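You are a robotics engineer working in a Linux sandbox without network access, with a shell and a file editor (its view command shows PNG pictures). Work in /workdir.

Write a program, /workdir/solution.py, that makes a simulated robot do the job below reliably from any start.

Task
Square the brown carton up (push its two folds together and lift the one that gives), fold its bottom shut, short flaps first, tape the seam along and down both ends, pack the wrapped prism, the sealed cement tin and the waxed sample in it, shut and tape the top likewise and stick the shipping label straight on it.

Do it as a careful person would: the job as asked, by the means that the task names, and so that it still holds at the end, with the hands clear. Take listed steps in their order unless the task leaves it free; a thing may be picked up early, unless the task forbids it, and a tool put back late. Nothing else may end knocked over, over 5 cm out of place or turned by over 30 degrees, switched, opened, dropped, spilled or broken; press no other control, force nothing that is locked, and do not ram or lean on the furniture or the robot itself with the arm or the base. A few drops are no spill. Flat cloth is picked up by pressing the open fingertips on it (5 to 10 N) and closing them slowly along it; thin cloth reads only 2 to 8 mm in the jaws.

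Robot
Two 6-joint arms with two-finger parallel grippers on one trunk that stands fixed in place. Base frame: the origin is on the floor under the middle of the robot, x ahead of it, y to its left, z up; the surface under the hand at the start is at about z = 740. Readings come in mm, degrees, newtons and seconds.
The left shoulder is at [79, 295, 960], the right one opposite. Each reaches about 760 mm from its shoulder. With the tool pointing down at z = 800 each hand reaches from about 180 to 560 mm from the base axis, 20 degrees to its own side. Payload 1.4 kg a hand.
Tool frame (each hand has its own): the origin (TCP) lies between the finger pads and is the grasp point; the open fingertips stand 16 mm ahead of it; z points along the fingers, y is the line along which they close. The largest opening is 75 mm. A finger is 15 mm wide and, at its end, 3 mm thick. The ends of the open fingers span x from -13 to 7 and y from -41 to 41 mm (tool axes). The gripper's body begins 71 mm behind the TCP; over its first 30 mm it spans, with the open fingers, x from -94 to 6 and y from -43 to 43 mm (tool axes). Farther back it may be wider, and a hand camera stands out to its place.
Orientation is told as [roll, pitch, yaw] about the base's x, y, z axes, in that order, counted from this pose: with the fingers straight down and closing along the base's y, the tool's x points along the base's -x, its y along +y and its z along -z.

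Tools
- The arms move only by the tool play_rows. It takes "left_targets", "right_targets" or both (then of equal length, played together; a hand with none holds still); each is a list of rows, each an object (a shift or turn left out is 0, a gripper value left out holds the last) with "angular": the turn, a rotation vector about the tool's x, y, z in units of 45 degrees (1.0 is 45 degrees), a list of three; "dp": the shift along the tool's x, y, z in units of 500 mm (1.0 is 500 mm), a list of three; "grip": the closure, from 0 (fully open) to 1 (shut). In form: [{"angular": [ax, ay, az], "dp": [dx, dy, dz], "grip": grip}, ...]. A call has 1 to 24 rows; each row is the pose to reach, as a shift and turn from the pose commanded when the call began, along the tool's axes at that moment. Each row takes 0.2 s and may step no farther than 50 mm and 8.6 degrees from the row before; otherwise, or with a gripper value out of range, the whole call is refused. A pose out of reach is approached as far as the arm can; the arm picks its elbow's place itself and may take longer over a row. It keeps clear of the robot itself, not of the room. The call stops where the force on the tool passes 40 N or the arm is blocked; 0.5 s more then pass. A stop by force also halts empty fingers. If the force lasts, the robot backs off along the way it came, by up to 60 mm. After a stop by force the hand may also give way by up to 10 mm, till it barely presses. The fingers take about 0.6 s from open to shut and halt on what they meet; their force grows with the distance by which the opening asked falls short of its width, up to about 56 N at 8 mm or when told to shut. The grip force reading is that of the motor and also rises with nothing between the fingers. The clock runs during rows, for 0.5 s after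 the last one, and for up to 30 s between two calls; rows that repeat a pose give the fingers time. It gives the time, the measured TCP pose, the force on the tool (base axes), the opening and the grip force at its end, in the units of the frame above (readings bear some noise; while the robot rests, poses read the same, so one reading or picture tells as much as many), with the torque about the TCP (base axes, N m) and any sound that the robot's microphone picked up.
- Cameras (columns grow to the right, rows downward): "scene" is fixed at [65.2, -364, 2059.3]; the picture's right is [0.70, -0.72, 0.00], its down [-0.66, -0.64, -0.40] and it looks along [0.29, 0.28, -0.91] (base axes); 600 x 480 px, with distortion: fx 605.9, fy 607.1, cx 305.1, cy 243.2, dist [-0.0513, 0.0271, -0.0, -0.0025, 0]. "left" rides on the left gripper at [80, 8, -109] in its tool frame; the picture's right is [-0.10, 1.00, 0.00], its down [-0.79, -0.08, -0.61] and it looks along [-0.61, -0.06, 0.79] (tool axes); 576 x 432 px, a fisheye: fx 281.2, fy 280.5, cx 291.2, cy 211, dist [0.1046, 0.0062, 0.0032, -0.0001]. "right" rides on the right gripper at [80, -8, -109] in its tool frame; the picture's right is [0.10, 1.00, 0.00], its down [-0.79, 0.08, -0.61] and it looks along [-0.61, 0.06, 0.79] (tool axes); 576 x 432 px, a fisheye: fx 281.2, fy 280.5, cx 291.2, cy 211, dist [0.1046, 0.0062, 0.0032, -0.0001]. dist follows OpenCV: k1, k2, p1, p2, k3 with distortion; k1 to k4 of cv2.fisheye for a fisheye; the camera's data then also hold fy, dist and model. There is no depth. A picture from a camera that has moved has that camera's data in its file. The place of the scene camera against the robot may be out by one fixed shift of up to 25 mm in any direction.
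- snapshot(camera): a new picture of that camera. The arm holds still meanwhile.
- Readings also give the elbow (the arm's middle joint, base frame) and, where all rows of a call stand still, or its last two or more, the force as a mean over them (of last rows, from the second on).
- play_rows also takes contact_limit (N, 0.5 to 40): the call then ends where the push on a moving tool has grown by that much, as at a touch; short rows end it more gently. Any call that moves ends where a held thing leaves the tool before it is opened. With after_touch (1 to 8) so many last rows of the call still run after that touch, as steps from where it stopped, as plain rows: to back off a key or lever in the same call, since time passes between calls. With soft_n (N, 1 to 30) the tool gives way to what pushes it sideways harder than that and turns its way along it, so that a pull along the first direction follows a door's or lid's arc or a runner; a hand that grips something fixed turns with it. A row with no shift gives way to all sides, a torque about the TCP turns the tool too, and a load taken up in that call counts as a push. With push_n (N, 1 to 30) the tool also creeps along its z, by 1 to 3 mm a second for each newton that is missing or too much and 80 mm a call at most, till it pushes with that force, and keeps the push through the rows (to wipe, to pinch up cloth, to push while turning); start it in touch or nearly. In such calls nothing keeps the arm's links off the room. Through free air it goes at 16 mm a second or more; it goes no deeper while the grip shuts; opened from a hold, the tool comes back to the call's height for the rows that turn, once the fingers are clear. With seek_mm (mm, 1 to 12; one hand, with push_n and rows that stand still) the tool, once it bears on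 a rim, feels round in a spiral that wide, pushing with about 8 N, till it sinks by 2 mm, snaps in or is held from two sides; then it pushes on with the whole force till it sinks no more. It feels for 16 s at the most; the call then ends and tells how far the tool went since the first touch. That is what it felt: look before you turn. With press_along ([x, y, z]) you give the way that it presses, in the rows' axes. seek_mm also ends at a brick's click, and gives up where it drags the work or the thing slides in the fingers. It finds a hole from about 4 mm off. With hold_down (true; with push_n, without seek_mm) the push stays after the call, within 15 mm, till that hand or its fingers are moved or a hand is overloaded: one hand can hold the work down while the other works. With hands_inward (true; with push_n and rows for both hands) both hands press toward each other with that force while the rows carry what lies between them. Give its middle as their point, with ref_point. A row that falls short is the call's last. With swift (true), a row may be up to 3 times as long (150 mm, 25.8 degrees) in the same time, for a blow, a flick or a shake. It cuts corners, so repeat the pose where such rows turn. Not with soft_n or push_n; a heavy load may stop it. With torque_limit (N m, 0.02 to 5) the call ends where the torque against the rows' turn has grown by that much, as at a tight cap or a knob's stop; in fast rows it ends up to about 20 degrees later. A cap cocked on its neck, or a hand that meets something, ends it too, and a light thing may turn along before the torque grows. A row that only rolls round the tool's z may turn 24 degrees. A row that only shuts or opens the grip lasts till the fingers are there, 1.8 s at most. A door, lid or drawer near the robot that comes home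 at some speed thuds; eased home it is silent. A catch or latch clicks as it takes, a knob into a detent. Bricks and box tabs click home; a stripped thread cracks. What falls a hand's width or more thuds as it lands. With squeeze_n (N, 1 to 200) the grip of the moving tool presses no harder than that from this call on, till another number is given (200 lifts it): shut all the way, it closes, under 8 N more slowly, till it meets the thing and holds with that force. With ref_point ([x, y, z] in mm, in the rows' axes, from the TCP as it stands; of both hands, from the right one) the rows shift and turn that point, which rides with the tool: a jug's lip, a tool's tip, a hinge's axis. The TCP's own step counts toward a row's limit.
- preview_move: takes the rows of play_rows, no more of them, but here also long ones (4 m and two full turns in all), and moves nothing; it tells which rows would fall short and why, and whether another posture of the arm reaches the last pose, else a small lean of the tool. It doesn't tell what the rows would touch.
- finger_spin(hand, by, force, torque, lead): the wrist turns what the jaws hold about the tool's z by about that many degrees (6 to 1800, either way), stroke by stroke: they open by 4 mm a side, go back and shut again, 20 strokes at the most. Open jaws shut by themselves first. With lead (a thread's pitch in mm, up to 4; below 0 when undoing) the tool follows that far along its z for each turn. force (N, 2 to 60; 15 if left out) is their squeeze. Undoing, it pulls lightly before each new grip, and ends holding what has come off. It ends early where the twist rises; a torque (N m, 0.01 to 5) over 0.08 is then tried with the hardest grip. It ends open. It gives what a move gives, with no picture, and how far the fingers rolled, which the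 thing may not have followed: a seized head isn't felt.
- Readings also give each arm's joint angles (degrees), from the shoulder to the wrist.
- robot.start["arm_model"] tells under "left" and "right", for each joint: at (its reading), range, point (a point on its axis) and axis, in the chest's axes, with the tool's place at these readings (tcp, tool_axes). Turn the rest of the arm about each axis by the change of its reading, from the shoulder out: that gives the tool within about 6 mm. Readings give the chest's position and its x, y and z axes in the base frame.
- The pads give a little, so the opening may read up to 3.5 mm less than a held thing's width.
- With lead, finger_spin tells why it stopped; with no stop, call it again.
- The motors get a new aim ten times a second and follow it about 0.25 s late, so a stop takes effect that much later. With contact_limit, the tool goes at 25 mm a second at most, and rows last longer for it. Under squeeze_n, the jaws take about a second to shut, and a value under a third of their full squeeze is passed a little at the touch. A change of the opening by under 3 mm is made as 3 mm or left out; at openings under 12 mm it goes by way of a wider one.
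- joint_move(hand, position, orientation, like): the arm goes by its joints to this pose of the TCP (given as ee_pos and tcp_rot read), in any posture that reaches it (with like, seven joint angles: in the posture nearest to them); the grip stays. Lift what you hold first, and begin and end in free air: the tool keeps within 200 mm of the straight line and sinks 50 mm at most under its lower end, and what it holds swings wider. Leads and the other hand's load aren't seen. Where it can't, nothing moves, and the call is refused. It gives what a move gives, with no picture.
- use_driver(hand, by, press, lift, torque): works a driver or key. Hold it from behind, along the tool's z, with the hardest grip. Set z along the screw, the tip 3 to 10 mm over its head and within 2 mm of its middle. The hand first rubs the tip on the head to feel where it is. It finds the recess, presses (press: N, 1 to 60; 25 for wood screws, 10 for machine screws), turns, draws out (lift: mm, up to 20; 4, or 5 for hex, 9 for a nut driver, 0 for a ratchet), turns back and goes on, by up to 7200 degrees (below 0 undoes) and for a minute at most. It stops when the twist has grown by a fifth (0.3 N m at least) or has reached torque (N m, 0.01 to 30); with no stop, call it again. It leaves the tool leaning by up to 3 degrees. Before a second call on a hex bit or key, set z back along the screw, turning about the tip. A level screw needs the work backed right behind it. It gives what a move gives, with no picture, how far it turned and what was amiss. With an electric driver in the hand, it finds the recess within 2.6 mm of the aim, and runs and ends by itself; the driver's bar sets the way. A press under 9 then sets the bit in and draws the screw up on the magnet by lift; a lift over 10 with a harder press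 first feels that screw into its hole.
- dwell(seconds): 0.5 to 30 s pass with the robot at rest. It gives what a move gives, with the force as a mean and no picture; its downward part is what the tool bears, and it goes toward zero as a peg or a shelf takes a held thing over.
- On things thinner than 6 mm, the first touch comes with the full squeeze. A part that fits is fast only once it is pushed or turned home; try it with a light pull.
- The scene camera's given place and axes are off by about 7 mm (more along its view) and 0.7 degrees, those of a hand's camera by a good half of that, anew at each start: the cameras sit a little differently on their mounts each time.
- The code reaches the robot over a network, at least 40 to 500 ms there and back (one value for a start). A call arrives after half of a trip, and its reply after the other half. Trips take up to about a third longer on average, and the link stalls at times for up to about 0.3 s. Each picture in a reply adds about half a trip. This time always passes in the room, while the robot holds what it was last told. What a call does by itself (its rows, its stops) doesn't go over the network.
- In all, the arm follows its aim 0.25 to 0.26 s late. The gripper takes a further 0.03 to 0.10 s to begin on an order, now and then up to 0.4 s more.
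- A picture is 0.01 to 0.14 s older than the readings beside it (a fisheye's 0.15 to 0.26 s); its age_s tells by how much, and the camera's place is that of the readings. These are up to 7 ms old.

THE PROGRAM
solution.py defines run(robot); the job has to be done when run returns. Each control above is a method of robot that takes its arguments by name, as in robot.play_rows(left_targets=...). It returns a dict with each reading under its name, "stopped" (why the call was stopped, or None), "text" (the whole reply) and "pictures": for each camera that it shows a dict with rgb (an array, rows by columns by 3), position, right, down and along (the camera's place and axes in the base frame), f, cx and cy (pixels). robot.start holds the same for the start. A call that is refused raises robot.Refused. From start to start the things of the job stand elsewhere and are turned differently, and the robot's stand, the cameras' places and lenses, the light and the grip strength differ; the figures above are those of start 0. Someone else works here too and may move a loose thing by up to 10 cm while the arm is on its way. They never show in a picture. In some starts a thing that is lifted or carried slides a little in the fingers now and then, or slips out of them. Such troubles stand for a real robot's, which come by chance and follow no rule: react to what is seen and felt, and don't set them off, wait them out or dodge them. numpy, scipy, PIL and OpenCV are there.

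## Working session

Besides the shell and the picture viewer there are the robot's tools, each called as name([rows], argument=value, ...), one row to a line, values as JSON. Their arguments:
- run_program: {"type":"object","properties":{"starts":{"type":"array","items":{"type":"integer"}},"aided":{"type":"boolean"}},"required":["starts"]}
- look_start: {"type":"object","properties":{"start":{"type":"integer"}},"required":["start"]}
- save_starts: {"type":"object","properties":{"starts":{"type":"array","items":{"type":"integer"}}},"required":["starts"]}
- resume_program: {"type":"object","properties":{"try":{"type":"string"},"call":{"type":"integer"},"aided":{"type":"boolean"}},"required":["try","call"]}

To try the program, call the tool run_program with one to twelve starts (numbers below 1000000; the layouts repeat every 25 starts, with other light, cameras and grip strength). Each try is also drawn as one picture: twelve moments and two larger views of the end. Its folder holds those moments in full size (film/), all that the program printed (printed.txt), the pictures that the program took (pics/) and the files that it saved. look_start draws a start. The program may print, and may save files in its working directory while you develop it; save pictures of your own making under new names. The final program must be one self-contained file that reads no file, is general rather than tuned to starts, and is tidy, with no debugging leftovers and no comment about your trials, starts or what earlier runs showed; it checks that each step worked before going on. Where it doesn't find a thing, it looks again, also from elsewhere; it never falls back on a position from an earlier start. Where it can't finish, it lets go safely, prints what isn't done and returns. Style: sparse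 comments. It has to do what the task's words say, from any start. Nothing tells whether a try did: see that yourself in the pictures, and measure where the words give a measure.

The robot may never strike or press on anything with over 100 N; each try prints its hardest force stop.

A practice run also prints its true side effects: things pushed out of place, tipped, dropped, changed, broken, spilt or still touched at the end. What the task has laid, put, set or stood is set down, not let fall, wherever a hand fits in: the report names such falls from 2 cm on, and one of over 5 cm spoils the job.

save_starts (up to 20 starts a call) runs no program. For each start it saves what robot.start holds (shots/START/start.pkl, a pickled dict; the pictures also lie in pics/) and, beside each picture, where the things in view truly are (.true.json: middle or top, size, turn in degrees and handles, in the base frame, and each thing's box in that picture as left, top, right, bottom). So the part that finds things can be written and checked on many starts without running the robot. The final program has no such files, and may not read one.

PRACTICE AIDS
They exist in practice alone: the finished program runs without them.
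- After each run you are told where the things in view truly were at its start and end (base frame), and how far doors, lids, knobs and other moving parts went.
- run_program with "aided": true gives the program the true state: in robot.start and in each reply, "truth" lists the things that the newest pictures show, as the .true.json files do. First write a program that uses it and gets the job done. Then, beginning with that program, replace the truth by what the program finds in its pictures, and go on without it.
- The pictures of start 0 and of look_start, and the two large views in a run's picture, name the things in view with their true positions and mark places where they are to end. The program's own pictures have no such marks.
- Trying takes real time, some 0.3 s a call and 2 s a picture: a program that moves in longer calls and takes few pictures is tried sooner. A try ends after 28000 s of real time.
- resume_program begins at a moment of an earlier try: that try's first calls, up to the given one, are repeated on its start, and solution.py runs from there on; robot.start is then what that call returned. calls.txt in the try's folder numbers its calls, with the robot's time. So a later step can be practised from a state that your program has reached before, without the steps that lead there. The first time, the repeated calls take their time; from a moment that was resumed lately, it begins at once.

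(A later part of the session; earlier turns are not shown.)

```bash
cd /workdir && cat src/45_choice.py src/60_work.py
```

```text
def strain(q, spare):
    """How awkward a posture is: near a limit, stretched out, or with the wrist's axes in line."""
    return max(0, 10 - spare) ** 2 / 4 + max(0, 62 - q[2]) ** 2 / 40 + max(0, abs(q[4] - 90) - 58) ** 2 / 20


def rank(rig, hand, options, things, opening, count=1, clear=15.0, least=2.0):
    """The best of the options (cost, poses, value). A pose may come with things of its own, which it may touch."""
    arm, ranked = rig.arm[hand], []
    for cost, steps, value in options:
        steps = [step if isinstance(step, tuple) else (step, []) for step in steps]
        joints, worst = [], 0.0
        for T, _ in steps:
            q, spare = arm.solve(T)
            if spare < 2 or (joints and np.abs(q - joints[-1]).max() > 75):
                break
            joints.append(q)
            worst = max(worst, strain(q, spare))
        else:
            ranked.append((cost + worst, len(ranked), joints, steps, value))
    best = []
    for cost, _, joints, steps, value in sorted(ranked):
        if len(best) == count and cost >= best[-1][0]:
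            break
        tight = clear
        for q, (T, touched) in zip(joints, steps):
            balls = arm.balls(q, opening)
            relief = np.maximum(0, clear + 2 - 0.13 * np.linalg.norm((balls[:, :3] - apply(T, TIP)) @ T[:3, ::2], axis=1))
            tight = min(tight, room(balls, list(things) + TRUNK), room(balls - np.outer(relief, (0, 0, 0, 1)), touched + [TABLE_TOP]))
            if tight < least or not rig.unfolded(hand, q):
                break
        else:
            best = sorted(best + [(cost + (clear - tight) ** 2 / 4, value, joints)], key=lambda b: b[0])[:count]
    return best


def choose(rig, hand, options, things, opening, **margins):
    return (rank(rig, hand, options, things, opening, **margins) or [(math.inf, None)])[0][:2]


def in_step(a, b):
    return min(room(one.balls, [other]) for one, other in zip(a, b))


def choose_pair(rig, options, things, openings, apart=in_step):
    """The best options for both hands at once: they have to keep clear of each other, too."""
    found = [[(cost, value, [rig.arm[h].bulk(q, openings[h]) for q in joints])
              for cost, value, joints in rank(rig, h, options(h), things, openings[h], 12)] for h in HANDS]
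    best = (math.inf, None)
    for a in found[0]:
        for b in found[1]:
            if a[0] + b[0] < best[0]:
                tight = apart(a[2], b[2])
                cost = a[0] + b[0] + max(0, 25 - tight) ** 2 / 20
                if tight > 0 and cost < best[0]:
                    best = (cost, {"left": a[1], "right": b[1]})
    return best


def tip_on(point, R, toward, opening=0.0):
    """Pose whose fingertips' middle lies over `point`, their foremost corner in the plane there."""
    lead = np.abs(toward @ R[:, :2]) @ (8, opening / 2 + 3)
    return place(point - toward * lead, R, TIP)


def leaning(rng, direction, most, least=0.0):
    """A random tool orientation within so many degrees of a direction."""
    slant = math.sqrt(rng.uniform(least ** 2, most ** 2))
    return axes(direction, x=(0.3, 0.5, 0.7)) @ rz(rng.uniform(0, 360)) @ ry(slant) @ rz(rng.uniform(0, 360))


HALF = vec(LENGTH / 2 + CARD, WIDTH / 2 + CARD, HEIGHT / 2)
RIM = HEIGHT / 2 + FLAP
LID = HEIGHT / 2 + CARD / 2


def carton_body(B, bottom=RIM, top=RIM):
    return Box(B, (-HALF[0], -HALF[1], -bottom), (HALF[0], HALF[1], top), "carton")


def resting(xy, yaw, spin, bottom, lift=0.0):
    """The carton's pose on the table; spin 0 is upright, -90 lying with its top away, 180 upside down."""
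    R = rz(yaw) @ rx(spin)
    low = abs(R[2, 1]) * HALF[1] + max(R[2, 2] * bottom, -R[2, 2] * RIM)
    return pose((xy[0], xy[1], TABLE + low + lift), R)


def heading(B):
    return atan2d(B[1, 0], B[0, 0])


def turn_track(B, xy, yaw, by, bottom):
    spin = atan2d(B[2, 1], B[2, 2])

    def track(t):
        T = resting(B[:2, 3] + t * (xy - B[:2, 3]), heading(B) + t * wrap(yaw - heading(B)), spin + t * by, bottom)
        return shifted(T, UP * 10 * sind(180 * t))
    return track


def end_hold(rig, hand, spot, track, by, bottom, things, tries=600):
    """How one fingertip can press on its end wall and spin with it all along the track."""
    times = np.linspace(0, 1, 3 + abs(round(by / 45)))
    stations = [(t, track(t)) for t in times]
    bodies = [[carton_body(B, bottom)] for _, B in stations]

    def hold(leans, roll, t, B):
        inward = -SIDE[hand] * B[:3, 0]
        lean = (leans[0] + t * (leans[1] - leans[0])) @ (np.cross(UP, inward), UP)
        R = rotvec(lean) @ rotvec(B[:3, 0] * (roll + by * t * 1.06)) @ axes(inward, x=UP)
        return tip_on(apply(B, spot), R, inward)

    def options():
        for _ in range(tries):
            ahead = np.clip(rig.rng.uniform(0, 33) + rig.rng.normal(0, 5, 2), 0, 33)
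            leans = [vec(rig.rng.uniform(4, 13), -SIDE[hand] * a) for a in ahead]
            way = functools.partial(hold, leans, rig.rng.uniform(0, 360))
            yield ahead.max() / 6, [(way(t, B), body) for (t, B), body in zip(stations, bodies)], way
    return choose(rig, hand, options(), things, 0)


def turn_over(rig, B, xy, yaw, by, bottom, things, spots, skew=0.0, squeeze=7.0):
    track = turn_track(B, xy, yaw, by, bottom)
    best = (math.inf, None)
    for cost, y, z in spots:
        if cost < best[0]:
            found = {h: end_hold(rig, h, vec(SIDE[h] * HALF[0], y - SIDE[h] * skew, z), track, by, bottom, things) for h in HANDS}
            log("hold", y, z, [round(c, 1) for c, _ in found.values()])  # dev
            best = min(best, (cost + sum(c for c, _ in found.values()), {h: f for h, (_, f) in found.items()}), key=lambda b: b[0])
    holds = best[1]
    if holds is None:
        raise Trouble("no hold for turning the carton")

    def both(t, lift=0.0, off=0.0):
        T = shifted(track(t), UP * lift)
        return {h: shifted(holds[h](t, T), SIDE[h] * T[:3, 0] * off) for h in HANDS}

    def play(steps, rest=1):
        """Steps are (time along the track, lift, distance from the wall, squeeze)."""
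        poses = [both(*step[:3]) for step in steps]
        return rig.run({h: [p[h] for p in poses] for h in HANDS}, rest=rest,
                       push={h: [-SIDE[h] * track(step[0])[:3, 0] * step[3] for step in steps] for h in HANDS})

    for h in HANDS:
        rig.travel(h, both(0, off=20)[h], things + [carton_body(B, bottom)], opening=0)
    play([(0, 0, off, 0) for off in (15, 10, 6, 3, 0, -2)] + [(0, 0, -2, squeeze * k / 4) for k in range(1, 5)])
    n = max(8, round(abs(by) / 4))
    DEV['chunk'] = DEV.get('tumble')  # dev
    play([(0, lift, -2, squeeze) for lift in (5, 12, 20, 25)] + [((k + 1) / n, 25, -2, squeeze) for k in range(n)], rest=2)
    DEV["chunk"] = 0; rig.look("scene"); log(truth_box(1))  # dev
    play([(1, lift, -2, squeeze) for lift in (20, 14, 9, 5, 2, 0, -3)] + [(1, -3, -2, squeeze * k / 4) for k in (3, 2, 1, 0)]
         + [(1, 0, off, 0) for off in (3, 8, 15, 25)])
    return track(1)


SIDES = [vec(1, 0, 0), vec(-1, 0, 0), vec(0, 1, 0), vec(0, -1, 0)]


def flap_frame(B, end, side, angle):
    """A flap's pose: its origin in the middle of its crease, z along it to its edge, x out of its outer face."""
    out = UP * end
    at = side * (HALF - CARD / 2) + out * (HEIGHT / 2 - 0.5 - CARD * abs(side[0]))
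    return B @ pose(at, axes(out * cosd(angle) - side * sind(angle), x=side * cosd(angle) + out * sind(angle)))


def flap_plates(B, end, angles=(0, 0, 0, 0), thick=CARD):
    return [Box(flap_frame(B, end, side, angle), (-thick / 2, -half, 0), (thick / 2, half, FLAP), "flap")
            for side, angle, half in zip(SIDES, angles, (72, 72, 107, 107))]


def drag_flat(rig, C, goal, things, press=5.0):
    """Slides the flat carton with a fingertip of each hand pressed on it."""
    holds = {}
    for h in HANDS:
        def hold(spot, R, t, z=0.0):
            T = blend(C, goal, t)
            return tip_on(apply(T, spot) + UP * z, T[:3, :3] @ R, -UP)

        def options():
            for _ in range(500):
                spot = vec(75 + SIDE[h] * rig.rng.uniform(90, 150), rig.rng.uniform(-95, 0), 9)
                R = leaning(rig.rng, -UP, 42)
                way = functools.partial(hold, spot, R)
                yield (190 - abs(spot[0] - 75) - spot[1] / 3) / 10 + 8 * (1 + R[2, 2]), [way(0, 30), way(0), way(1), way(1, 30)], way
        holds[h] = choose(rig, h, options(), things, 0)[1]
        if holds[h] is None:
            raise Trouble("the flat carton is out of reach")
    for h in HANDS:
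        rig.travel(h, holds[h](0, 30), things + [flat_body(C)], opening=0)
    n = math.ceil(max(gap(holds[h](0), holds[h](1))[0] for h in HANDS) / 10)
    steps = ([(0, z, 0, 0) for z in (20, 12, 6, 2, 0)] + [(0, 0, 0.5, 0), (0, 0, 1, 0), (0, 0, 1, 0.5)]
             + [(k / n, 0, 1, 1) for k in range(n + 1)] + [(1, 0, 1, 1), (1, 0, 1, 0.5), (1, 0, 1, 0), (1, 0, 0.5, 0), (1, 0, 0, 0), (1, 12, 0, 0), (1, 30, 0, 0)])

    def force(h, t, down, ahead):
        way = unit((holds[h](t + 0.01) - holds[h](t))[:3, 3])
        return -UP * press * down + way * 0.5 * press * ahead
    rig.run({h: [holds[h](t, z) for t, z, _, _ in steps] for h in HANDS},
            push={h: [force(h, t, *f) for t, _, *f in steps] for h in HANDS})


def flat_body(C):
    return Box(C, (-LENGTH / 2, -RIM, 0), (LENGTH / 2 + WIDTH, RIM, 13), "carton")


def wall_plates(B):
    return [Box(B, side * (HALF - CARD) - HALF * (1 - abs(side)), side * HALF + HALF * (1 - abs(side)), "wall") for side in SIDES]


def against(F, R, radius):
    """Pose of a shut hand that touches the outside of a flap at its middle, with its tip or with its side."""
    T = place(apply(F, (0, 0, radius)), R, TIP)
    p = apply(inv(F) @ T, SHUT_FINGERS)
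    height = p[:, 0] + 2 * np.maximum(0, p[:, 2] - FLAP)
    weight = np.exp((height.min() - height) / 2)
    return shifted(T, F[:3, :3] @ (CARD / 2 - height.min(), -weight @ p[:, 1] / weight.sum(), 0))


class Folder:
    """A hand at one flap: shut, or open with both fingertips side by side along the crease."""

    def __init__(self, hand, side, R, turn, opening):
        self.hand, self.side, self.R, self.turn, self.opening = hand, side, R, turn, opening
        self.moment = 280.0 if side[0] else 410.0

    def on_flap(self, B, angle, off=0.0, radius=None):
        F = flap_frame(B, 1, self.side, angle)
        radius = radius or np.interp(angle, (90, 120), (60, 52))
        return shifted(against(F, rotvec(self.turn * min(1, angle / 110)) @ self.R, radius), F[:3, 0] * off)

    def on_wall(self, B, off=0.0):
        F = flap_frame(B, 1, self.side, 0)
        return shifted(against(shifted(F, -UP * FLAP), self.R, FLAP - 14), F[:3, 0] * off)

    def force(self, B, angle, rest=0.0):
        return -flap_frame(B, 1, self.side, angle)[:3, 0] * self.moment / 60 * np.clip((angle - rest) / (13 + rest / 2), 0, 1)

    def reached(self, B, T):
        """The angle to which the hand at T has pushed the flap."""
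        p = apply(inv(flap_frame(B, 1, self.side, 0)) @ T, SHUT_FINGERS)
        radius = np.hypot(p[:, 0], p[:, 2])
        return np.degrees(np.arctan2(-p[:, 0], p[:, 2]) + CARD / 2 / radius)[radius < max(FLAP, radius.min() + 1)].max()

    def skid(self, arm, B, angle):
        """How readily the soft wrist lets the tip run along the flap; it runs away at 1."""
        F = flap_frame(B, 1, self.side, angle)[:3, :3]
        C = F.T @ arm.give(arm.solve(self.on_flap(B, angle))[0]) @ F
        return self.moment / 60 ** 2 * (math.sqrt(C[0, 0] * C[2, 2]) - C[0, 2])


def folders(rig, B, pair, last, things):
    """A hand for each of two opposite flaps (0: the short ones, 1: the long ones), the farther one first."""
    walls = wall_plates(B) + flap_plates(B, 1)[2:] if pair == 0 else [carton_body(B, top=LID)]

    def options(h, side):
        out = B[:3, :3] @ side
        other = Box(flap_frame(B, 1, -side, 0), (-2, -107, 0), (25, 107, FLAP))
        near = [walls + [other, Box(flap_frame(B, 1, side, a), (-25, -107, 0), (2, 107, FLAP))] for a in (48, 0, 50, last)]
        crease, best = np.cross(UP, out), unit(B[:3, 1] * 0.15 - SIDE[h] * B[:3, 0] * 0.6 - UP)
        for _ in range(200 if side[1] > 0 else 60):
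            if side[1] > 0:
                end, turn = leaning(rig.rng, best, 22), vec(*rig.rng.normal(0, 9, 2), 0)
                one = Folder(h, side, rotvec(-turn) @ end, turn, 0)
                cost = 10 * norm(end[:, 2] - best) + norm(turn) / 8 + 15 * max(0, one.R[:, 2] @ out)
            else:
                lean, end = rig.rng.uniform(45, 85), rig.rng.uniform(*((27, 34), (30, 55))[pair])
                R = rotvec(crease * lean) @ axes(-UP, x=out * rig.rng.choice((1, -1)))
                one, cost = Folder(h, side, R, crease * (end - lean), (40, 70)[pair]), 0
            cost += 60 * max(0, max(one.skid(rig.arm[h], B, a) for a in (15, 35, 55)) - 0.4) ** 2
            yield cost, zip((one.on_wall(B, 10), one.on_flap(B, 0, 15), one.on_flap(B, 50), one.on_flap(B, last)), near), one

    def apart(a, b):
        alone = min(room(x.balls, [y]) for x, y in [(a[0], y) for y in b] + [(x, b[0]) for x in a]) - 20
        return alone if pair else min(alone, room(a[3].balls, [b[3]]))

    cost, found = min((choose_pair(rig, lambda h: options(h, SIDES[2 * pair] * SIDE[h] * sign), things,
                                   {h: (40, 0 if SIDE[h] * sign > 0 else 70)[pair] for h in HANDS}, apart)
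                       for sign in (1, -1)[:pair + 1]), key=lambda b: b[0])
    if found is None:
        raise Trouble("the flaps are out of reach")
    log("fold", pair, round(cost, 1), [(h, f.side, f.R[:, 2], [round(float(f.skid(rig.arm[h], B, a)), 2) for a in (15, 35, 55, 75)]) for h, f in found.items()])  # dev
    return sorted(found.values(), key=lambda one: -one.side.sum())


def break_flap(rig, B, one, stop, last=90):
    """Folds one flap while the other hand keeps the carton from sliding. Returns the carton's pose as that hand feels it."""
    arm, post, out = rig.arm[one.hand], rig.arm[stop], B[:3, :3] @ one.side
    stand, began, extra, now, angle = post.aim, post.now, np.zeros(3), B, 0.0
    for _ in range(14):
        angles = np.linspace(angle, min(max(0, one.reached(now, arm.now)) + 13, last), 4)[1:]
        forces = [one.force(now, a) + extra for a in angles]
        rig.run({one.hand: [one.on_flap(now, a) for a in angles], stop: [stand]}, rest=0,
                push={one.hand: forces, stop: [out * max(0, -1.1 * f @ out + 0.2 * f[2]) for f in forces]})
        lag = (arm.goal - arm.now)[:3, 3]
        extra = limited(extra + 0.6 * arm.force_for(lag), 4.5)
        angle, now = angles[-1], shifted(B, out * ((post.now - began)[:3, 3] @ out))
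        if DEV.get('chunk'): log('      lag', ints(lag), 'extra', extra, ints([angle, one.reached(now, arm.now)]))  # dev
        if norm(lag) > 35:
            break
        if one.reached(now, arm.now) > last - 4:
            return now
    raise Trouble("a flap did not fold")


def fold_pair(rig, B, pair, last, hold, things):
    one, two = folders(rig, B, pair, last, things)
    for f, radius in ((one, None), (two, 20)):
        rig.travel(f.hand, f.on_flap(B, 0, 15, radius), things + [carton_body(B)], opening=f.opening)
    rig.go_both(**{one.hand: one.on_flap(B, 0), two.hand: two.on_flap(B, 0, 0, 20)}, mm=5)
    DEV['chunk'] = DEV.get('fold', 0)  # dev
    B = break_flap(rig, B, one, two.hand)
    DEV['chunk'] = 0; trace(rig, "first")  # dev
    rig.go(one.hand, one.on_flap(B, 70), one.on_flap(B, 45, 10), one.on_flap(B, 0, 15), one.on_wall(B, 10), mm=12)
    rig.go(two.hand, two.on_flap(B, 0, 10, 20), two.on_flap(B, 0, 10), mm=12)
    rig.go_both(**{one.hand: one.on_wall(B), two.hand: two.on_flap(B, 0)}, mm=5)
    DEV['chunk'] = DEV.get('fold', 0)  # dev
    B = break_flap(rig, B, two, one.hand)
    DEV['chunk'] = 0; trace(rig, "second")  # dev
    rig.go(two.hand, two.on_flap(B, 70), two.on_flap(B, 45, 10), mm=12)
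    rig.go(one.hand, one.on_wall(B, 10), one.on_flap(B, 0, 15), mm=12)
    if pair == 0:
        rig.go(one.hand, one.on_flap(B, 45, 10))
        angles = np.arange(last, 45, -5)[::-1]
        rig.follow({f.hand: [f.on_flap(B, a) for a in angles] for f in (one, two)},
                   {f.hand: [f.force(B, a, 45) for a in angles] for f in (one, two)}, 3, 4)
        trace(rig, f"in {last} {hold}")  # dev
        rig.call("dwell", seconds=hold)
        rig.run({f.hand: [f.on_flap(B, a, (last - a) / 4) for a in np.linspace(last, last * 0.55, 8)] for f in (one, two)})
    rig.go_both(**{f.hand: shifted(rig.arm[f.hand].goal, UP * (65, 20)[pair]) for f in (one, two)})
    trace(rig, "rest")  # dev


def upright(B):
    """The standing carton's frame with z up and x to the robot's right."""
    return pose(B[:3, 3], rz(wrap(heading(B) + 90, 180) - 90))


def astride(B, hand, along, across, twist=0.0):
    """Axes of a hand that closes across the seam, leaning inward along it and away from the robot."""
    return B[:3, :3] @ rz(twist) @ rx(across) @ ry(SIDE[hand] * along) @ axes(-UP, x=(SIDE[hand], 0, 0))


def finger_on(point, R, toward, opening, way):
    """Like tip_on, for the one finger that lies the given way from the other."""
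    return shifted(tip_on(point, R, toward, -3), -R[:, 1] * np.sign(R[:, 1] @ way) * (opening / 2 + 1.5))


def on_flap(B, side, angle, u, radius, off=0.0):
    """A point on a flap's outer face, and the way into it; u counts along the carton's x or y."""
    F = flap_frame(B, 1, SIDES[side], angle)
    return apply(F, (CARD / 2 + off, 0, radius)) + B[:3, 1 - side // 2] * u, -F[:3, 0]
```

```bash
cd /workdir && cat exp/lib.py exp/e21.py; cat mk.sh show.sh py.sh
```

```text
import pickle, json, time, traceback
LOG=open('log.txt','w')
np.set_printoptions(precision=1,suppress=True,linewidth=220)
DEV={'n':0,'truth':{},'now':{},'clock':0,'views':[],'quiet':False}
def log(*a):
    print(*a,file=LOG); LOG.flush()
def dev_reply(rig,name,reply):
    DEV['n']+=1; DEV['clock']=reply.get('clock',DEV['clock']); DEV['last']=reply
    if name in('snapshot','start'):
        DEV['now']={t['name']:t for t in reply.get('truth',[]) or []}; DEV['truth'].update(DEV['now'])
def angles():
    N=DEV['now']
    return ' '.join(f"{''.join(w[0] for w in k[13:].replace('back','Kack').split()).replace('bf','b').replace('tf','t')}={t['now']:.0f}" for k,t in sorted(N.items(),key=lambda kt:kt[0].split()[-2:][::-1]) if 'now' in t)+' '+' '.join(str(v) for k,v in N.get('brown carton',{}).items() if k in('centre','yaw','tilt'))
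def dev_view(rig,view):
    view.n=DEV['n']; view.truth=DEV['now']; DEV['views'].append(view)
    if not DEV['quiet']: log(DEV['n'],'snap',view.camera,angles())
def dev_reach(arm,path):
    sp=[(arm.solve(p)[1],k) for k,p in enumerate(path) if np.ndim(p)==2]
    if sp and min(sp)[0]<0: log('!! spare',arm.hand,round(min(sp)[0],1),arm.solve(path[min(sp)[1]])[0])
def dev_moved(rig,hands,r):
    extra=[l for l in r['text'].split('\n') if l and not l.startswith(('stops so','left_','right_','clock','chest','left joints','right joints'))]
    if DEV['quiet'] and not extra: return
    def one(h):
        a=rig.arm[h]
        return f"{h[0]} {a.now[:3,3].round()} e{a.now[:3,3]-a.goal[:3,3]}/{gap(a.now,a.goal)[1]:.1f} F{a.force.round()} o{a.opening:.1f} g{r[h+'_finger_force']:.0f}"
    log(DEV['n'],f"t{r['clock']:.0f}",' | '.join(' '.join(one(h).replace('. ',' ').replace('.]',']').split()) for h in hands),extra or '')
def truth_flat():
    tr=DEV['truth']; a,b=np.array(tr['brown carton']['centre']),np.array(tr['brown carton back wall']['pivot'])
    return pose([a[0],a[1],740],rz(atan2d(b[1]-a[1],b[0]-a[0])))
def truth_things(skip=()):
    out=[]
    for n,t in DEV['truth'].items():
        if any(s in n for s in skip): continue
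        if n in('sealed cement tin','waxed sample'): out.append(Drum(t['centre'],t['size'][0]/2,780,n))
        elif n in('wrapped prism','label feeder','red tape gun','carton leaflet','shipping label'):
            s=t['size']; out.append(Box(on_table(*t['centre'][:2],t['yaw']),[-s[0]/2,-s[1]/2,0],[s[0]/2,s[1]/2,t['foot_top_z'][1]-740],n))
    return out
def check(rig,h,T,op,things):
    a=rig.arm[h]; q,sp=a.solve(T); B=a.balls(q,op)
    return round(sp),{t.name[:9]:round(room(B,[t])) for t in things if room(B,[t])<25}
def save_views():
    for v in DEV['views']: v.__dict__.pop('warm',None)
    pickle.dump([v.__dict__ for v in DEV['views']],open('views.pkl','wb'))
def state(rig):
    return {h:dict(error=a.error.round(3).tolist(),command=a.command.round(3).tolist(),aim=a.aim.round(3).tolist(),lean=a.lean.round(2).tolist(),sure=a.sure) for h,a in rig.arm.items()}|{'scene':rig.scene_error.round(5).tolist(),'truth':DEV['truth'],'n':DEV['n']}
def mark(rig,name,**extra):
    json.dump(state(rig)|{k:np.asarray(v).tolist() for k,v in extra.items()},open(f'mark_{name}.json','w')); log('MARK',name,DEV['n'])
def restore(rig,S):
    for h,a in rig.arm.items():
        a.set_error(np.array(S[h]['error'])); a.command,a.aim,a.lean=[np.array(S[h][k]) for k in('command','aim','lean')]; a.sure=S[h]['sure']; a.aim=np.clip(a.aim,JOINT_LOW,JOINT_HIGH)
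    rig.scene_error=np.array(S['scene']); DEV['truth']={**S['truth'],**DEV['truth']}; DEV['n']=S['n']
def run(robot):
    rig=Rig(robot); dev_reply(rig,'start',robot.start); DEV['n']=0
    if 'SAVED' in globals(): restore(rig,SAVED)
    try: main(rig)
    except Exception: log(traceback.format_exc()[-900:])
    save_views()
PARK={h:pose([300,-430*SIDE[h],1000],DOWN_AXES) for h in HANDS}
def aided_calibrate(rig):
    TH=truth_things()
    for h in HANDS: rig.resync(h)
    rig.go_both(PARK['left'],PARK['right'],mm=40)
    V=[rig.look('scene')]; C=truth_flat(); TH=truth_things()+[Box(pose(),(0,-900,0),(900,900,790))]
    DEV['quiet']=True
    for h in HANDS:
        for q in survey_postures(rig,h,apply(C,[75,0,10]),TH):
            rig.travel(h,q,TH,rest=2); V.append(rig.look(h))
        rig.travel(h,PARK[h],TH)
    DEV['quiet']=False
    C,res=adjust(rig,V,C,(.3,.3,.05)); log('res',res,[a.error for a in rig.arm.values()])
    return C
def lowest(h,T,op): 
    B=moved(T,hand_balls(h,op)); return (B[:,2]-B[:,3]).min()
def torques(rig,h):
    a=rig.arm[h]; t=-jacobian(h,a.q).T@np.r_[a.force,a.moment]; log('    ',h,'lead',a.command-a.q,'tau',t)
def peek(rig,h,target,off,TH,slack=60):
    q=viewing_posture(rig,h,target,np.asarray(target)+off,TH,slack)
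    if q is None: log('no view',off); return
    rig.travel(h,q,TH,rest=2); return rig.look(h)
ROLLER=vec(236,-35,0)
def gunpose(S,x,z,psi):
    R=np.column_stack([(-cosd(psi),0,-sind(psi)),(-sind(psi),0,cosd(psi)),(0,1,0)])
    return S@place((x,0,z),R,ROLLER)
def grasp(x,tilt,rev,z=0): return pose((x,0,z),ry(-tilt)@axes(-UP,x=(1 if rev else -1,0,0)))
def truth_gun():
    t=DEV['truth']['red tape gun']; return pose(t['handles'][0],rz(t['yaw']))
def tr(name): 
    t=DEV['now'].get(name); return name+' '+(' '.join(f"{k}={v}" for k,v in t.items() if k not in('name','box','size')) if t else 'unseen')
GUN_BALLS=np.array([(x,0,0,19) for x in(-50,-20,10,40,65)]+[(128+30*cosd(t),26+30*sind(t),0,33) for t in range(0,360,45)]+[(x,y,z,15) for x,y in((236,-35),(215,-20),(190,-15)) for z in(-15,15)],float)
def hold_gun(rig,g):
    a=rig.arm['right']; a.weight=(4.2,apply(inv(g),(115,15,0))); a.load=moved(inv(g),GUN_BALLS)
def truth_box(say=0):
    N=DEV['now']; th=90
    for k in('left','right','back'):
        if f'brown carton {k} wall' in N: th=N[f'brown carton {k} wall']['now']; th=180-th if k=='back' else th
    c=75*cosd(th); W={'front':vec(-c,76.75*sind(th),0),'back':vec(c,-76.75*sind(th),0),'left':vec(-111.75,0,0),'right':vec(111.75,0,0)}; P=[];Q=[]
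    for k,w in W.items():
        n='brown carton' if k=='front' else f'brown carton {k} wall'
        if n in N: P.append(w); Q.append(N[n]['centre'])
        for e,s in(('top',1),('bottom',-1)):
            n=f'brown carton {k} {e} flap'
            if n in N: P.append(w+UP*s*(50 if k in('front','back') else 46.5)); Q.append(N[n]['pivot'])
    if len(P)<3: return None
    P,Q=np.array(P),np.array(Q); R=Rotation.align_vectors(Q-Q.mean(0),P-P.mean(0))[0].as_matrix(); B=place(Q.mean(0),R,P.mean(0))
    return f"box {B[:3,3]} yaw {heading(B):.1f} spin {atan2d(B[2,1],B[2,2]):.1f} tip {math.degrees(math.asin(B[2,0])):.1f} th {th:.1f}" if say else B
def aided_square(rig,C):
    TH=truth_things()+[Box(C,(-110,-127,0),(260,127,13),'flat')]; u=C[:3,0]
    def tip(h,s,z,tilt,op):
        R=C[:3,:3]@ry(SIDE[h]*tilt)@axes(-UP,x=(0,-1,0))
        y=-SIDE[h]*np.sign(R[:,1]@C[:3,0])*(op/2+3)
        return place(apply(C,(s,0,z)),R,(-3,y,16))
    L=lambda s,z:tip('left',s,z,35,0); R=lambda s,z,t=30:tip('right',s,z,t,10)
    rig.travel('left',L(-118,28),TH,opening=0); rig.travel('right',R(269,30),TH,opening=10)
    rig.go_both(L(-118,0),R(269,5),mm=5)
    rig.run({'left':[L(-118,3.4)]},push={'left':-UP*20+u*5},rest=2)
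    def at(h,op): 
        T=rig.arm[h].now; y=-SIDE[h]*np.sign(T[:3,1]@u)*(op/2+3); return apply(inv(C)@T,(-3,y,16))
    z=at('right',10)[2]+2
    rig.go('right',R(267,z),R(248,z),mm=4); f0=0
    for f in (6,12,18,24):
        F=np.linspace(f0,f,3); zz=z+15 if f0 else z; f0=f
        rig.run({'right':[R(250,zz)]*3,'left':[L(-118,3.4)]*3},push={'right':[-u*x for x in F],'left':[-UP*20+u*(5+.6*x) for x in F]},rest=0)
        if zz==z: rig.go('right',R(250,z+15),mm=4,push=-u*f)
        rig.look('right')
        if DEV['now']['brown carton back wall']['now']<175: break
    else: raise Trouble('shut')
    log('opened at',f)
    def arc(t): return R(99+150*cosd(t),150*sind(t)+3.5,30-t*.1)
    def force(t,f): return -unit(u*(220+150*cosd(t))+UP*150*sind(t))*f
    A=np.arange(182-DEV['now']['brown carton back wall']['now'],90,3)
    rig.run({'right':[arc(t) for t in A]},push={'right':[force(t,np.interp(t,[12,30,60,90],[14,11,8,6])) for t in A]},rest=0)
    rig.run({'right':[arc(t) for t in (91,93,95)]},push={'right':[force(90,5)-UP*f for f in(3,7,10)]},rest=1)
    rig.run({'left':[L(-118,3.4)]*2},push={'left':[-UP*10+u*2,-UP*0]}); rig.go('left',L(-150,60),shifted(L(-270,170),vec(-70,0,0)),mm=25)
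    A=np.arange(99,147.1,3); rig.run({'right':[arc(t) for t in A]},push={'right':[-u*np.interp(t,[100,140],[3,0])-UP*np.interp(t,[100,120,140],[11,7,5]) for t in A]},rest=2); rig.look('right'); log(truth_box(1))
    A=np.arange(144,87,-4); rig.run({'right':[arc(t) for t in A]},push={'right':[-UP*np.interp(t,[100,140],[0,4]) for t in A]},rest=2)
    rig.go('right',shifted(arc(85),u*40+UP*40)); rig.look('scene'); log(truth_box(1))
def aided_push(rig,d):
    B=truth_box(); TH=truth_things(); u=B[:3,0]; h='left'
    R=axes(u*.55-UP,x=-u); P=lambda s:tip_on(apply(B,(-HALF[0]-6+s,55,0)),R,u,75)
    best=choose(rig,h,[(0,[(f(-10),[carton_body(B)]),f(d)],f) for t in(.5,.7,1) for sg in(-1,1) for y in(55,35) for f in[lambda s,t=t,sg=sg,y=y:tip_on(apply(B,(-HALF[0]-6+s,y,0)),axes(u*t-UP,x=u*sg),u,75)]],TH,75)
    log('push',best[0]); P=best[1]
    rig.travel(h,P(-10),TH+[carton_body(B)],opening=75); rig.go(h,P(d),mm=10); rig.go(h,shifted(P(d-30),UP*40)); rig.look('scene'); log(truth_box(1))
def ints(v): return ' '.join(str(int(round(x))) for x in v)
def flaps(end='bottom'): return ' '.join(str(round(DEV['now'][n]['now'])) if n in DEV['now'] else '-' for k in('right','left','front','back') for n in[f'brown carton {k} {end} flap'])
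def trace(rig,name=''):
    rig.look('scene'); B=truth_box()
    if B is None: return log(name,'unseen')
    log(name,DEV['n'],ints(B[:3,3]),truth_box(1).split(']')[1].replace('spin','sp'),'|',' , '.join(ints(apply(inv(B)@rig.arm[h].now,TIP))+' F '+ints(rig.arm[h].force) for h in HANDS),'|',flaps(DEV.get('end','bottom')))
DEV['trace']=trace
def aided_turn_gun(rig,xy,yaw):
    h='right'; TH=truth_things(); G=truth_gun(); G2=pose((*xy,G[2,3]),rz(yaw))
    N=choose(rig,h,[(t/3,[shifted(G@g,UP*60),G@g,blend(G,G2,.5)@g,G2@g,shifted(G2@g,UP*60)],g) for t in(0,15,30,40) for g in[grasp(18-t*.5,t,0,-4)]],[],60)[1]
    rig.travel(h,shifted(G@N,UP*60),TH,opening=60); rig.go(h,G@N,mm=12); rig.grip(h,0)
    rig.go(h,shifted(G2@N,UP*2),mm=10,deg=4); rig.grip(h,60); rig.go(h,shifted(G2@N,UP*60)); rig.look(h)
def park(rig,TH):
    for h in HANDS: rig.travel(h,PARK[h],TH,opening=75)
def main(rig):
    DEV['quiet']=True; rig.look('scene'); B=upright(truth_box()); TH=truth_things(); DEV['fold']=6
    rig.go_both(*[shifted(rig.arm[h].goal,UP*70) for h in HANDS]); DEV['folds']=[(94,20),(100,30)]
    fold_pair(rig,B,1,90,0,TH); mark(rig,'long')
#!/bin/bash
# mk.sh experiment.py [mark.json] -> solution.py (dev build)
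cd /workdir
cat src/[1-8]*.py exp/lib.py > solution.py
[ -n "$2" ] && python3 -c "import json,sys;print('SAVED='+repr(json.load(open('$2'))))" >> solution.py
cat $1 >> solution.py; python3 -m py_compile solution.py
#!/bin/bash
# show.sh [cols] [scale] : montage of the latest run's pictures + log
R=$(ls -d /workdir/runs/* | sort -V | tail -1); echo $R
cut -c1-${W:-230} $R/log.txt | tail -${N:-60}
F=$(ls $R/pics/*.png | grep -v /000_ | grep "${G:-png}" | tail -${K:-12})
[ -n "$F" ] && python3 /workdir/mont.py /workdir/v/a.png ${1:-4} ${2:-0.7} $F
#!/bin/bash
cd /workdir; PYTHONPATH=$PYTHONPATH:/workdir OMP_NUM_THREADS=1 OPENBLAS_NUM_THREADS=1 python3 "$@"
```

```bash
cd /workdir && ./mk.sh exp/e21.py runs/066_start20/mark_short.json && cat src/50_sight.py dev.py dry.py
```

```text
# Points on the outer and inner edges of the open fingers as the left camera sees them; the right one is its mirror.
FINGER_OUTLINE = [
    (-1, [(7, -41.2, 10.2), (7, -43.7, -4.7), (7, -47.1, -16.7), (7, -51.2, -26.6), (7, -55.0, -35.6), (7, -58.8, -44.9)]),
    (1, [(1.5, -37.5, 11.8), (-5.3, -37.5, 7.2), (-11, -37.5, 1), (-16, -37.5, -5.4), (-20.7, -37.5, -12.5), (-25.6, -37.5, -19.6)]),
    (1, [(7, 40.7, 7.6), (7, 43.4, -7.4), (7, 47.2, -18.8), (7, 50.9, -27.6), (7, 54.2, -35.6), (7, 57.0, -42.4)]),
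    (-1, [(-6.9, 37.5, 23.3), (-14.2, 37.5, 17.3), (-20.7, 37.5, 10), (-26, 37.5, 1.9), (-30.7, 37.5, -6.6), (-35.2, 37.5, -15.3)])]
LENGTH, WIDTH, HEIGHT, FLAP, CARD = 220.0, 150.0, 101.0, 76.0, 3.5
ARM_DOUBT = vec(1.2, 1.2, 1.2, 3, 3, 3, 4, 4, 4, 0.6, 0.6, 0.6, 3, 3, 5, 0.4, 0.4, 0.4)
SCENE_DOUBT = vec(14, 14, 20, 0.7, 0.7, 0.7)


def warmth(view):
    """Log of red over blue: card lies near 0.85, the table near -0.3, grey things near 0."""
    if not hasattr(view, "warm"):
        rgb = view.rgb.astype(np.float32) + 8
        view.warm = cv2.GaussianBlur(np.log(rgb[..., 0] / rgb[..., 2]), (0, 0), 0.7)
    return view.warm


def across(view, points, along, outward):
    """Pixels of edge points, and the picture's unit normals there, pointing outward."""
    px = view.project(points)
    t = view.project(points + along) - px
    n = np.column_stack([-t[:, 1], t[:, 0]]) / (np.linalg.norm(t, axis=1)[:, None] + 1e-9)
    return px, n * np.where(((view.project(points + outward) - px) * n).sum(1) < 0, -1, 1)[:, None]


def card_edges(view, px, normals, reach):
    """Searches along the normals for where card gives way to something colder."""
    steps = np.arange(-reach - 3, reach + 3.01, 0.5)
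    lines = px[:, None] + normals[:, None] * steps[None, :, None]
    warm, light, seen = view.sample(lines, warmth(view)), view.sample(lines).max(-1), view.inside(lines, 2)
    a, b = np.s_[:, :-12], np.s_[:, 12:]
    fits = seen[a] & seen[b] & (warm[a] > 0.4) & (warm[b] < 0.1) & (warm[a] - warm[b] > 0.5) & (light[b] > 70)
    slope = (warm[:, 5:-7] - warm[:, 7:-5]) * fits
    return slope.max(1) > 0.06, px + normals * steps[slope.argmax(1) + 6][:, None]


def flat_outline(eye):
    """Points and outward normals of the flat carton's outline as seen from `eye`, in its own frame."""
    left, right, end, wall = -LENGTH / 2, LENGTH / 2 + WIDTH, HEIGHT / 2 + FLAP, HEIGHT / 2
    edges = [((left, -wall + 6), (left, wall - 6), (-1, 0), 7, 0), ((right, -wall + 6), (right, wall - 6), (1, 0), 13, 5)]
    for s in (-1, 1):
        edges += [((left + 10, s * end), (30, s * end), (0, s), 3.5, 0), ((50, s * end), (100, s * end), (0, s), 13, 0),
                  ((120, s * end), (right - 10, s * end), (0, s), 13, 8),
                  ((left + 3, s * (wall + 8)), (left + 3, s * (end - 8)), (-1, 0), 6, 0),
                  ((right - 3, s * (wall + 8)), (right - 3, s * (end - 8)), (1, 0), 13, 6)]
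    points, normals = [], []
    for a, b, n, top, foot in edges:
        a, b, n = vec(*a, 0), vec(*b, 0), vec(*n, 0)
        for t in np.linspace(0, 1, int(norm(b - a) / 9)):
            p = a + (b - a) * t
            points.append(p + UP * (foot if (eye - p) @ n > 0 else top))
            normals.append(n)
    return np.array(points), np.array(normals)


def finger_edges(view, hand, mount, reach):
    """Model points, found pixels and normals on the outlines of the open fingers."""
    light = np.log(cv2.GaussianBlur(view.rgb.max(2).astype(np.float32), (0, 0), 0.8) + 40)
    steps = np.arange(-reach - 1, reach + 1.01, 0.25)
    found = []
    for side, points in FINGER_OUTLINE:
        points = np.array(points) * vec(1, -SIDE[hand], 1)
        px = view.project(points, mount)
        t = np.gradient(px, axis=0)
        n = np.column_stack([-t[:, 1], t[:, 0]]) / np.linalg.norm(t, axis=1)[:, None]
        n *= np.sign(n[:, :1]) * side * -SIDE[hand]
        line = view.sample(px[:, None] + n[:, None] * steps[None, :, None], light)
        rise = line[:, 8:] - line[:, :-8]
        good = rise.max(1) > 0.12
        found.append((points[good], (px + n * steps[rise.argmax(1) + 4][:, None])[good], n[good]))
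    return [np.vstack(part) for part in zip(*found)]


def on_table(x, y, yaw):
    return pose((x, y, TABLE), rz(yaw))


def adjust(rig, views, flat, flat_doubt=(30, 30, 5)):
    """Fits the errors of both arms and of the scene camera, and the flat carton's place, to pictures of it."""
    doubt = np.r_[ARM_DOUBT, ARM_DOUBT, SCENE_DOUBT, flat_doubt]

    def settle(x):
        x = x * doubt
        rig.arm["left"].set_error(x[:18])
        rig.arm["right"].set_error(x[18:36])
        rig.scene_error = pose(x[36:39], rotvec(x[39:42]))
        for view in views:
            rig.aim_view(view)
        return flat @ pose((x[42], x[43], 0), rz(x[44]))

    def misfit(x):
        place = settle(x)
        parts = [((v.project(apply(place, p)) - px) * n).sum(1) for v, p, px, n in outlines]
        parts += [((v.project(p, v.mount @ rig.arm[v.camera].mount) - px) * n).sum(1) for v, p, px, n in fingers]
        return np.concatenate(parts)

    x = np.zeros(len(doubt))
    for reach in (60, 40, 25, 14, 8, 4, 3):
        place, outlines, fingers = settle(x), [], []
        for view in views:
            points, outward = flat_outline(apply(inv(place), view.T[:3, 3]))
            outward = outward @ place[:3, :3].T
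            px, normals = across(view, apply(place, points), np.cross(outward, UP), outward)
            good, px = card_edges(view, px, normals, reach if view.fisheye else min(reach, 8))
            outlines.append((view, points[good], px[good], normals[good]))
            if view.fisheye:
                mount = view.mount @ rig.arm[view.camera].mount
                fingers.append((view, *finger_edges(view, view.camera, mount, min(reach, 14))))
        x = robust_fit(misfit, x, max(0.8, reach / 4), 1 / max(3, reach / 2))
    left_over = float(np.median(np.abs(misfit(x))))
    return settle(x), left_over


def robust_fit(misfit, x, scale, weight, rounds=2):
    """Gauss-Newton steps on Cauchy-weighted misfits, with a unit prior on x."""
    for _ in range(rounds):
        r = misfit(x)
        J = np.column_stack([(misfit(x + d * 1e-3) - r) / 1e-3 for d in np.eye(len(x))])
        step = np.zeros(len(x))
        for _ in range(6):
            w = weight ** 2 / (1 + ((r + J @ step) / scale) ** 2)
            step = -np.linalg.solve(J.T @ (J * w[:, None]) + np.eye(len(x)), J.T @ (w * r) + x)
        x = x + step
    return x


def survey_postures(rig, hand, target, things, count=6):
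    """Unlike postures from which the hand's camera sees the target."""
    arm, found = rig.arm[hand], []
    things = things + TRUNK + [rig.other(hand).bulk()]
    for tried in range(30000):
        q = rig.rng.uniform((-35, -20, 70, -45, 50, -100), (65, 60, 140, 80, 130, 100))
        T = fk(hand, q)
        sight = target - apply(T, CAMERA_AT[hand])
        if (T[:3, :3].T @ unit(sight) @ unit((-0.45, 0, 0.9)) > cosd(16) and 200 < norm(sight) < 330 + tried / 80
                and sight[2] < -170 and room(arm.balls(q), things) > 35 and rig.unfolded(hand, q)):
            found.append(q)
        if len(found) == 40:
            break
    chosen = [arm.aim]
    while len(chosen) <= min(count, len(found)):
        chosen.append(max(found, key=lambda q: min(norm((q - c) * vec(2, 1.5, 1, 1, 1, 0.5)) for c in chosen)))
    for k in range(1, len(chosen)):
        chosen[k:] = sorted(chosen[k:], key=lambda q: reach_of(q - chosen[k - 1]))
    return chosen[1:]


def viewing_posture(rig, hand, target, eye, things, slack=60.0):
    """A free posture with the hand's camera near `eye` and the target in the clear part of its picture."""
    arm, options = rig.arm[hand], []
    things = list(things) + TRUNK + [TABLE_TOP, rig.other(hand).bulk()]
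    sight = axes((-0.35, 0.04 * SIDE[hand], 0.93), x=(1, 0, 0)).T
    for k in range(400):
        off = rig.rng.normal(0, slack * k / 400, 3)
        R = axes(np.asarray(target) - eye - off, x=(-1, 0, -1)) @ rz(rig.rng.uniform(-130, 130)) @ sight
        q, spare = arm.solve(place(eye + off, R, CAMERA_AT[hand]))
        if spare > 4:
            options.append((norm(off) + 0.04 * reach_of(q - arm.aim) + max(0, 65 - q[2]), k, q))
    for _, _, q in sorted(options):
        if rig.unfolded(hand, q) and room(arm.balls(q), things) > 20:
            return q
    return None
import pickle,json,glob,os,sys,time
DEV={}
def log(*a): print(*a)
def dev_reply(*a): pass
dev_view=dev_reach=dev_moved=dev_reply
for _f in sorted(glob.glob('/workdir/src/[1-8]*.py')): exec(compile(open(_f).read(),_f,'exec'))
from PIL import Image
np.set_printoptions(precision=1,suppress=True,linewidth=200)
def load_view(png):
    d=json.load(open(png[:-4]+'.json')); d['rgb']=np.array(Image.open(png).convert('RGB')); return View(d)
def start_truth(s):
    T={}
    for c in ['scene','left','right']:
        for t in json.load(open(f'/workdir/shots/{s}/pics/000_{c}.true.json'))['things']: T[t['name']]=t
    return T
def tile(ims,cols,out):
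    h=max(i.shape[0] for i in ims); w=max(i.shape[1] for i in ims)
    M=np.zeros((h*((len(ims)+cols-1)//cols),w*cols,3),np.uint8)
    for k,i in enumerate(ims): M[(k//cols)*h:(k//cols)*h+i.shape[0],(k%cols)*w:(k%cols)*w+i.shape[1]]=i
    Image.fromarray(M).save(out)
class FakeRobot:
    Refused=RuntimeError
    def __init__(s,n): s.start=pickle.load(open(f'/workdir/shots/{n}/start.pkl','rb'))
def load_views(run):
    out=[]
    for d in pickle.load(open(f'/workdir/runs/{run}/views.pkl','rb')):
        v=View.__new__(View); v.__dict__.update(d); out.append(v)
    return out
def gaze(v,target,width,size=420,up=(0,0,1),marks=()):
    """undistorted look at target, `width` mm wide"""
    o=v.T[:3,3]; a=unit(np.asarray(target,float)-o); r=unit(np.cross(a,up)); d=np.cross(a,r)
    s=(np.arange(size)/size-.5)*width; P=np.asarray(target,float)+s[None,:,None]*r+s[:,None,None]*d
    im=cv2.remap(v.rgb,v.project(P).astype(np.float32),None,cv2.INTER_CUBIC)
    for m in marks:
        w=m-o; w=w*((np.asarray(target)-o)@a)/(w@a); cv2.circle(im,(int((w@r/width+.5)*size),int((w@d/width+.5)*size)),1,(0,255,0),-1)
    return im
def bright(im,g=0.7): return (255*(im/255.)**g).astype(np.uint8)
def last_run(): return sorted(os.listdir('/workdir/runs'),key=lambda r:int(r.split('_')[0]))[-1]
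"""dry.py: runs solution.py (dev build with SAVED) on ideal kinematics, no physics"""
import sys,os,pickle,time
os.makedirs('/tmp/dry',exist_ok=True); os.chdir('/tmp/dry')
G={}; exec(compile(open('/workdir/solution.py').read(),'/workdir/solution.py','exec'),G); np=G['np']
class R:
    dwell=lambda **k:{}; Refused=RuntimeError; start=pickle.load(open('/workdir/shots/20/start.pkl','rb'))
def play(self,steps,options):
    for h in steps[0]:
        a=self.arm[h]; a.command,a.aim,a.lean=steps[-1][h][:3]; a.q=a.aim.copy()
        if steps[-1][h][3] is not None: a.opening=75*(1-steps[-1][h][3])
    return None,len(steps)
G['Rig'].play=play; G['Rig'].look=lambda s,c:None; G['log']=print; G['trace']=G['DEV']['trace']=lambda *a:None
rank=G['rank']
def loud(rig,hand,options,*a,**k):
    options=list(options); t=time.time(); b=rank(rig,hand,options,*a,**k); print('  rank',hand,len(options),[round(float(x[0]),1) for x in b[:4]],b and np.array(b[0][2]).round()[[0,-1]].tolist(),f'{time.time()-t:.1f}s'); return b
G['rank']=loud
rig=G['Rig'](R); G['restore'](rig,G['SAVED']); G['DEV']['now']=G['DEV']['truth']
for a in rig.arm.values(): a.q=a.aim.copy()
G['main'](rig)
```

resume_program(try="066_start20", call=115, aided=true)

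```text
start 20: the program ran to its end; ended at 277 s after 39 calls; force stops 0; side effects: none; picture: runs/074_start20/film.png
truly, at the start (base frame, mm): brown carton middle [463.0, -23.0, 742.0], turned -74.0 degrees; wrapped prism middle [385.0, 274.0, 760.0], turned -79.0 degrees; brown carton inside top [420.0, -35.0, 818.0], turned -74.0 degrees; sealed cement tin middle [476.0, 202.0, 760.0], turned -155.0 degrees; waxed sample middle [526.0, 292.0, 760.0], turned -165.0 degrees; shipping label middle [624.0, 200.0, 815.0], turned -95.0 degrees; brown carton left bottom flap middle [371.0, -13.0, 748.0], turned to 0.0 degrees (shut 90.0, open 0.0); brown carton front bottom flap middle [377.0, -48.0, 742.0], turned to 0.0 degrees (shut 90.0, open 0.0); brown carton left wall middle [453.0, 11.0, 748.0], turned to 2.0 degrees (shut 90.0, open 0.0); brown carton back bottom flap middle [419.0, -191.0, 751.0], turned to 0.0 degrees (shut 90.0, open 0.0); brown carton back wall middle [505.0, -167.0, 751.0], turned to 178.0 degrees (shut 90.0, open 0.0); brown carton left top flap middle [534.0, 35.0, 748.0], turned to 0.0 degrees (shut 90.0, open 0.0); brown carton front top flap middle [548.0, 2.0, 742.0], turned to 0.0 degrees (shut 90.0, open 0.0); label feeder middle [650.0, 198.0, 777.0], turned -95.0 degrees; brown carton back top flap middle [590.0, -142.0, 751.0], turned to 0.0 degrees (shut 90.0, open 0.0)
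truly, at the end (base frame, mm): brown carton middle [469.0, -27.0, 866.0], turned -114.0 degrees; wrapped prism middle [385.0, 274.0, 760.0], turned -79.0 degrees; sealed cement tin middle [476.0, 202.0, 760.0], turned -155.0 degrees; waxed sample middle [526.0, 292.0, 760.0], turned -165.0 degrees; shipping label middle [624.0, 200.0, 815.0], turned -95.0 degrees; brown carton front bottom flap middle [470.0, -27.0, 955.0], turned to 1.1 degrees (shut 90.0, open 0.0); brown carton back bottom flap middle [584.0, -85.0, 946.0], turned to 41.6 degrees (shut 90.0, open 0.0); brown carton left bottom flap middle [566.0, 7.0, 915.0], turned to 87.9 degrees (shut 90.0, open 0.0); brown carton right bottom flap middle [510.0, -129.0, 914.0], turned to 88.5 degrees (shut 90.0, open 0.0); brown carton back wall middle [607.0, -95.0, 866.0], turned to 92.6 degrees (shut 90.0, open 0.0); brown carton left wall middle [583.0, 41.0, 866.0], turned to 87.4 degrees (shut 90.0, open 0.0); brown carton right wall middle [493.0, -163.0, 866.0], turned to 87.4 degrees (shut 90.0, open 0.0); brown carton front top flap middle [470.0, -27.0, 778.0], turned to 1.2 degrees (shut 90.0, open 0.0); brown carton left top flap middle [583.0, 41.0, 782.0], turned to 1.2 degrees (shut 90.0, open 0.0); brown carton back top flap middle [607.0, -95.0, 778.0], turned to -0.2 degrees (shut 90.0, open 0.0); label feeder middle [650.0, 198.0, 777.0], turned -95.0 degrees
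truly, parts that move: brown carton left bottom flap turns from 90 (shut) to 0 (open) degrees: 0 at the start, 0 to 89.4 on the way, 87.9 at the end; brown carton front bottom flap turns from 90 (shut) to 0 (open) degrees: 0 at the start, -1.5 to 4.8 on the way, 1.1 at the end; brown carton left wall turns from 90 (shut) to 0 (open) degrees: 2 at the start, 2 to 90.5 on the way, 87.4 at the end; brown carton back bottom flap turns from 90 (shut) to 0 (open) degrees: 0 at the start, 0 to 87.6 on the way, 41.6 at the end; brown carton back wall turns from 90 (shut) to 0 (open) degrees: 178 at the start, 89.5 to 178 on the way, 92.6 at the end; brown carton left top flap turns from 90 (shut) to 0 (open) degrees: 0 at the start, 0 to 1.2 on the way, 1.2 at the end; brown carton front top flap turns from 90 (shut) to 0 (open) degrees: 0 at the start, 0 to 2.1 on the way, 1.2 at the end; brown carton back top flap turns from 90 (shut) to 0 (open) degrees: 0 at the start, -1 to 2.8 on the way, -0.2 at the end
```

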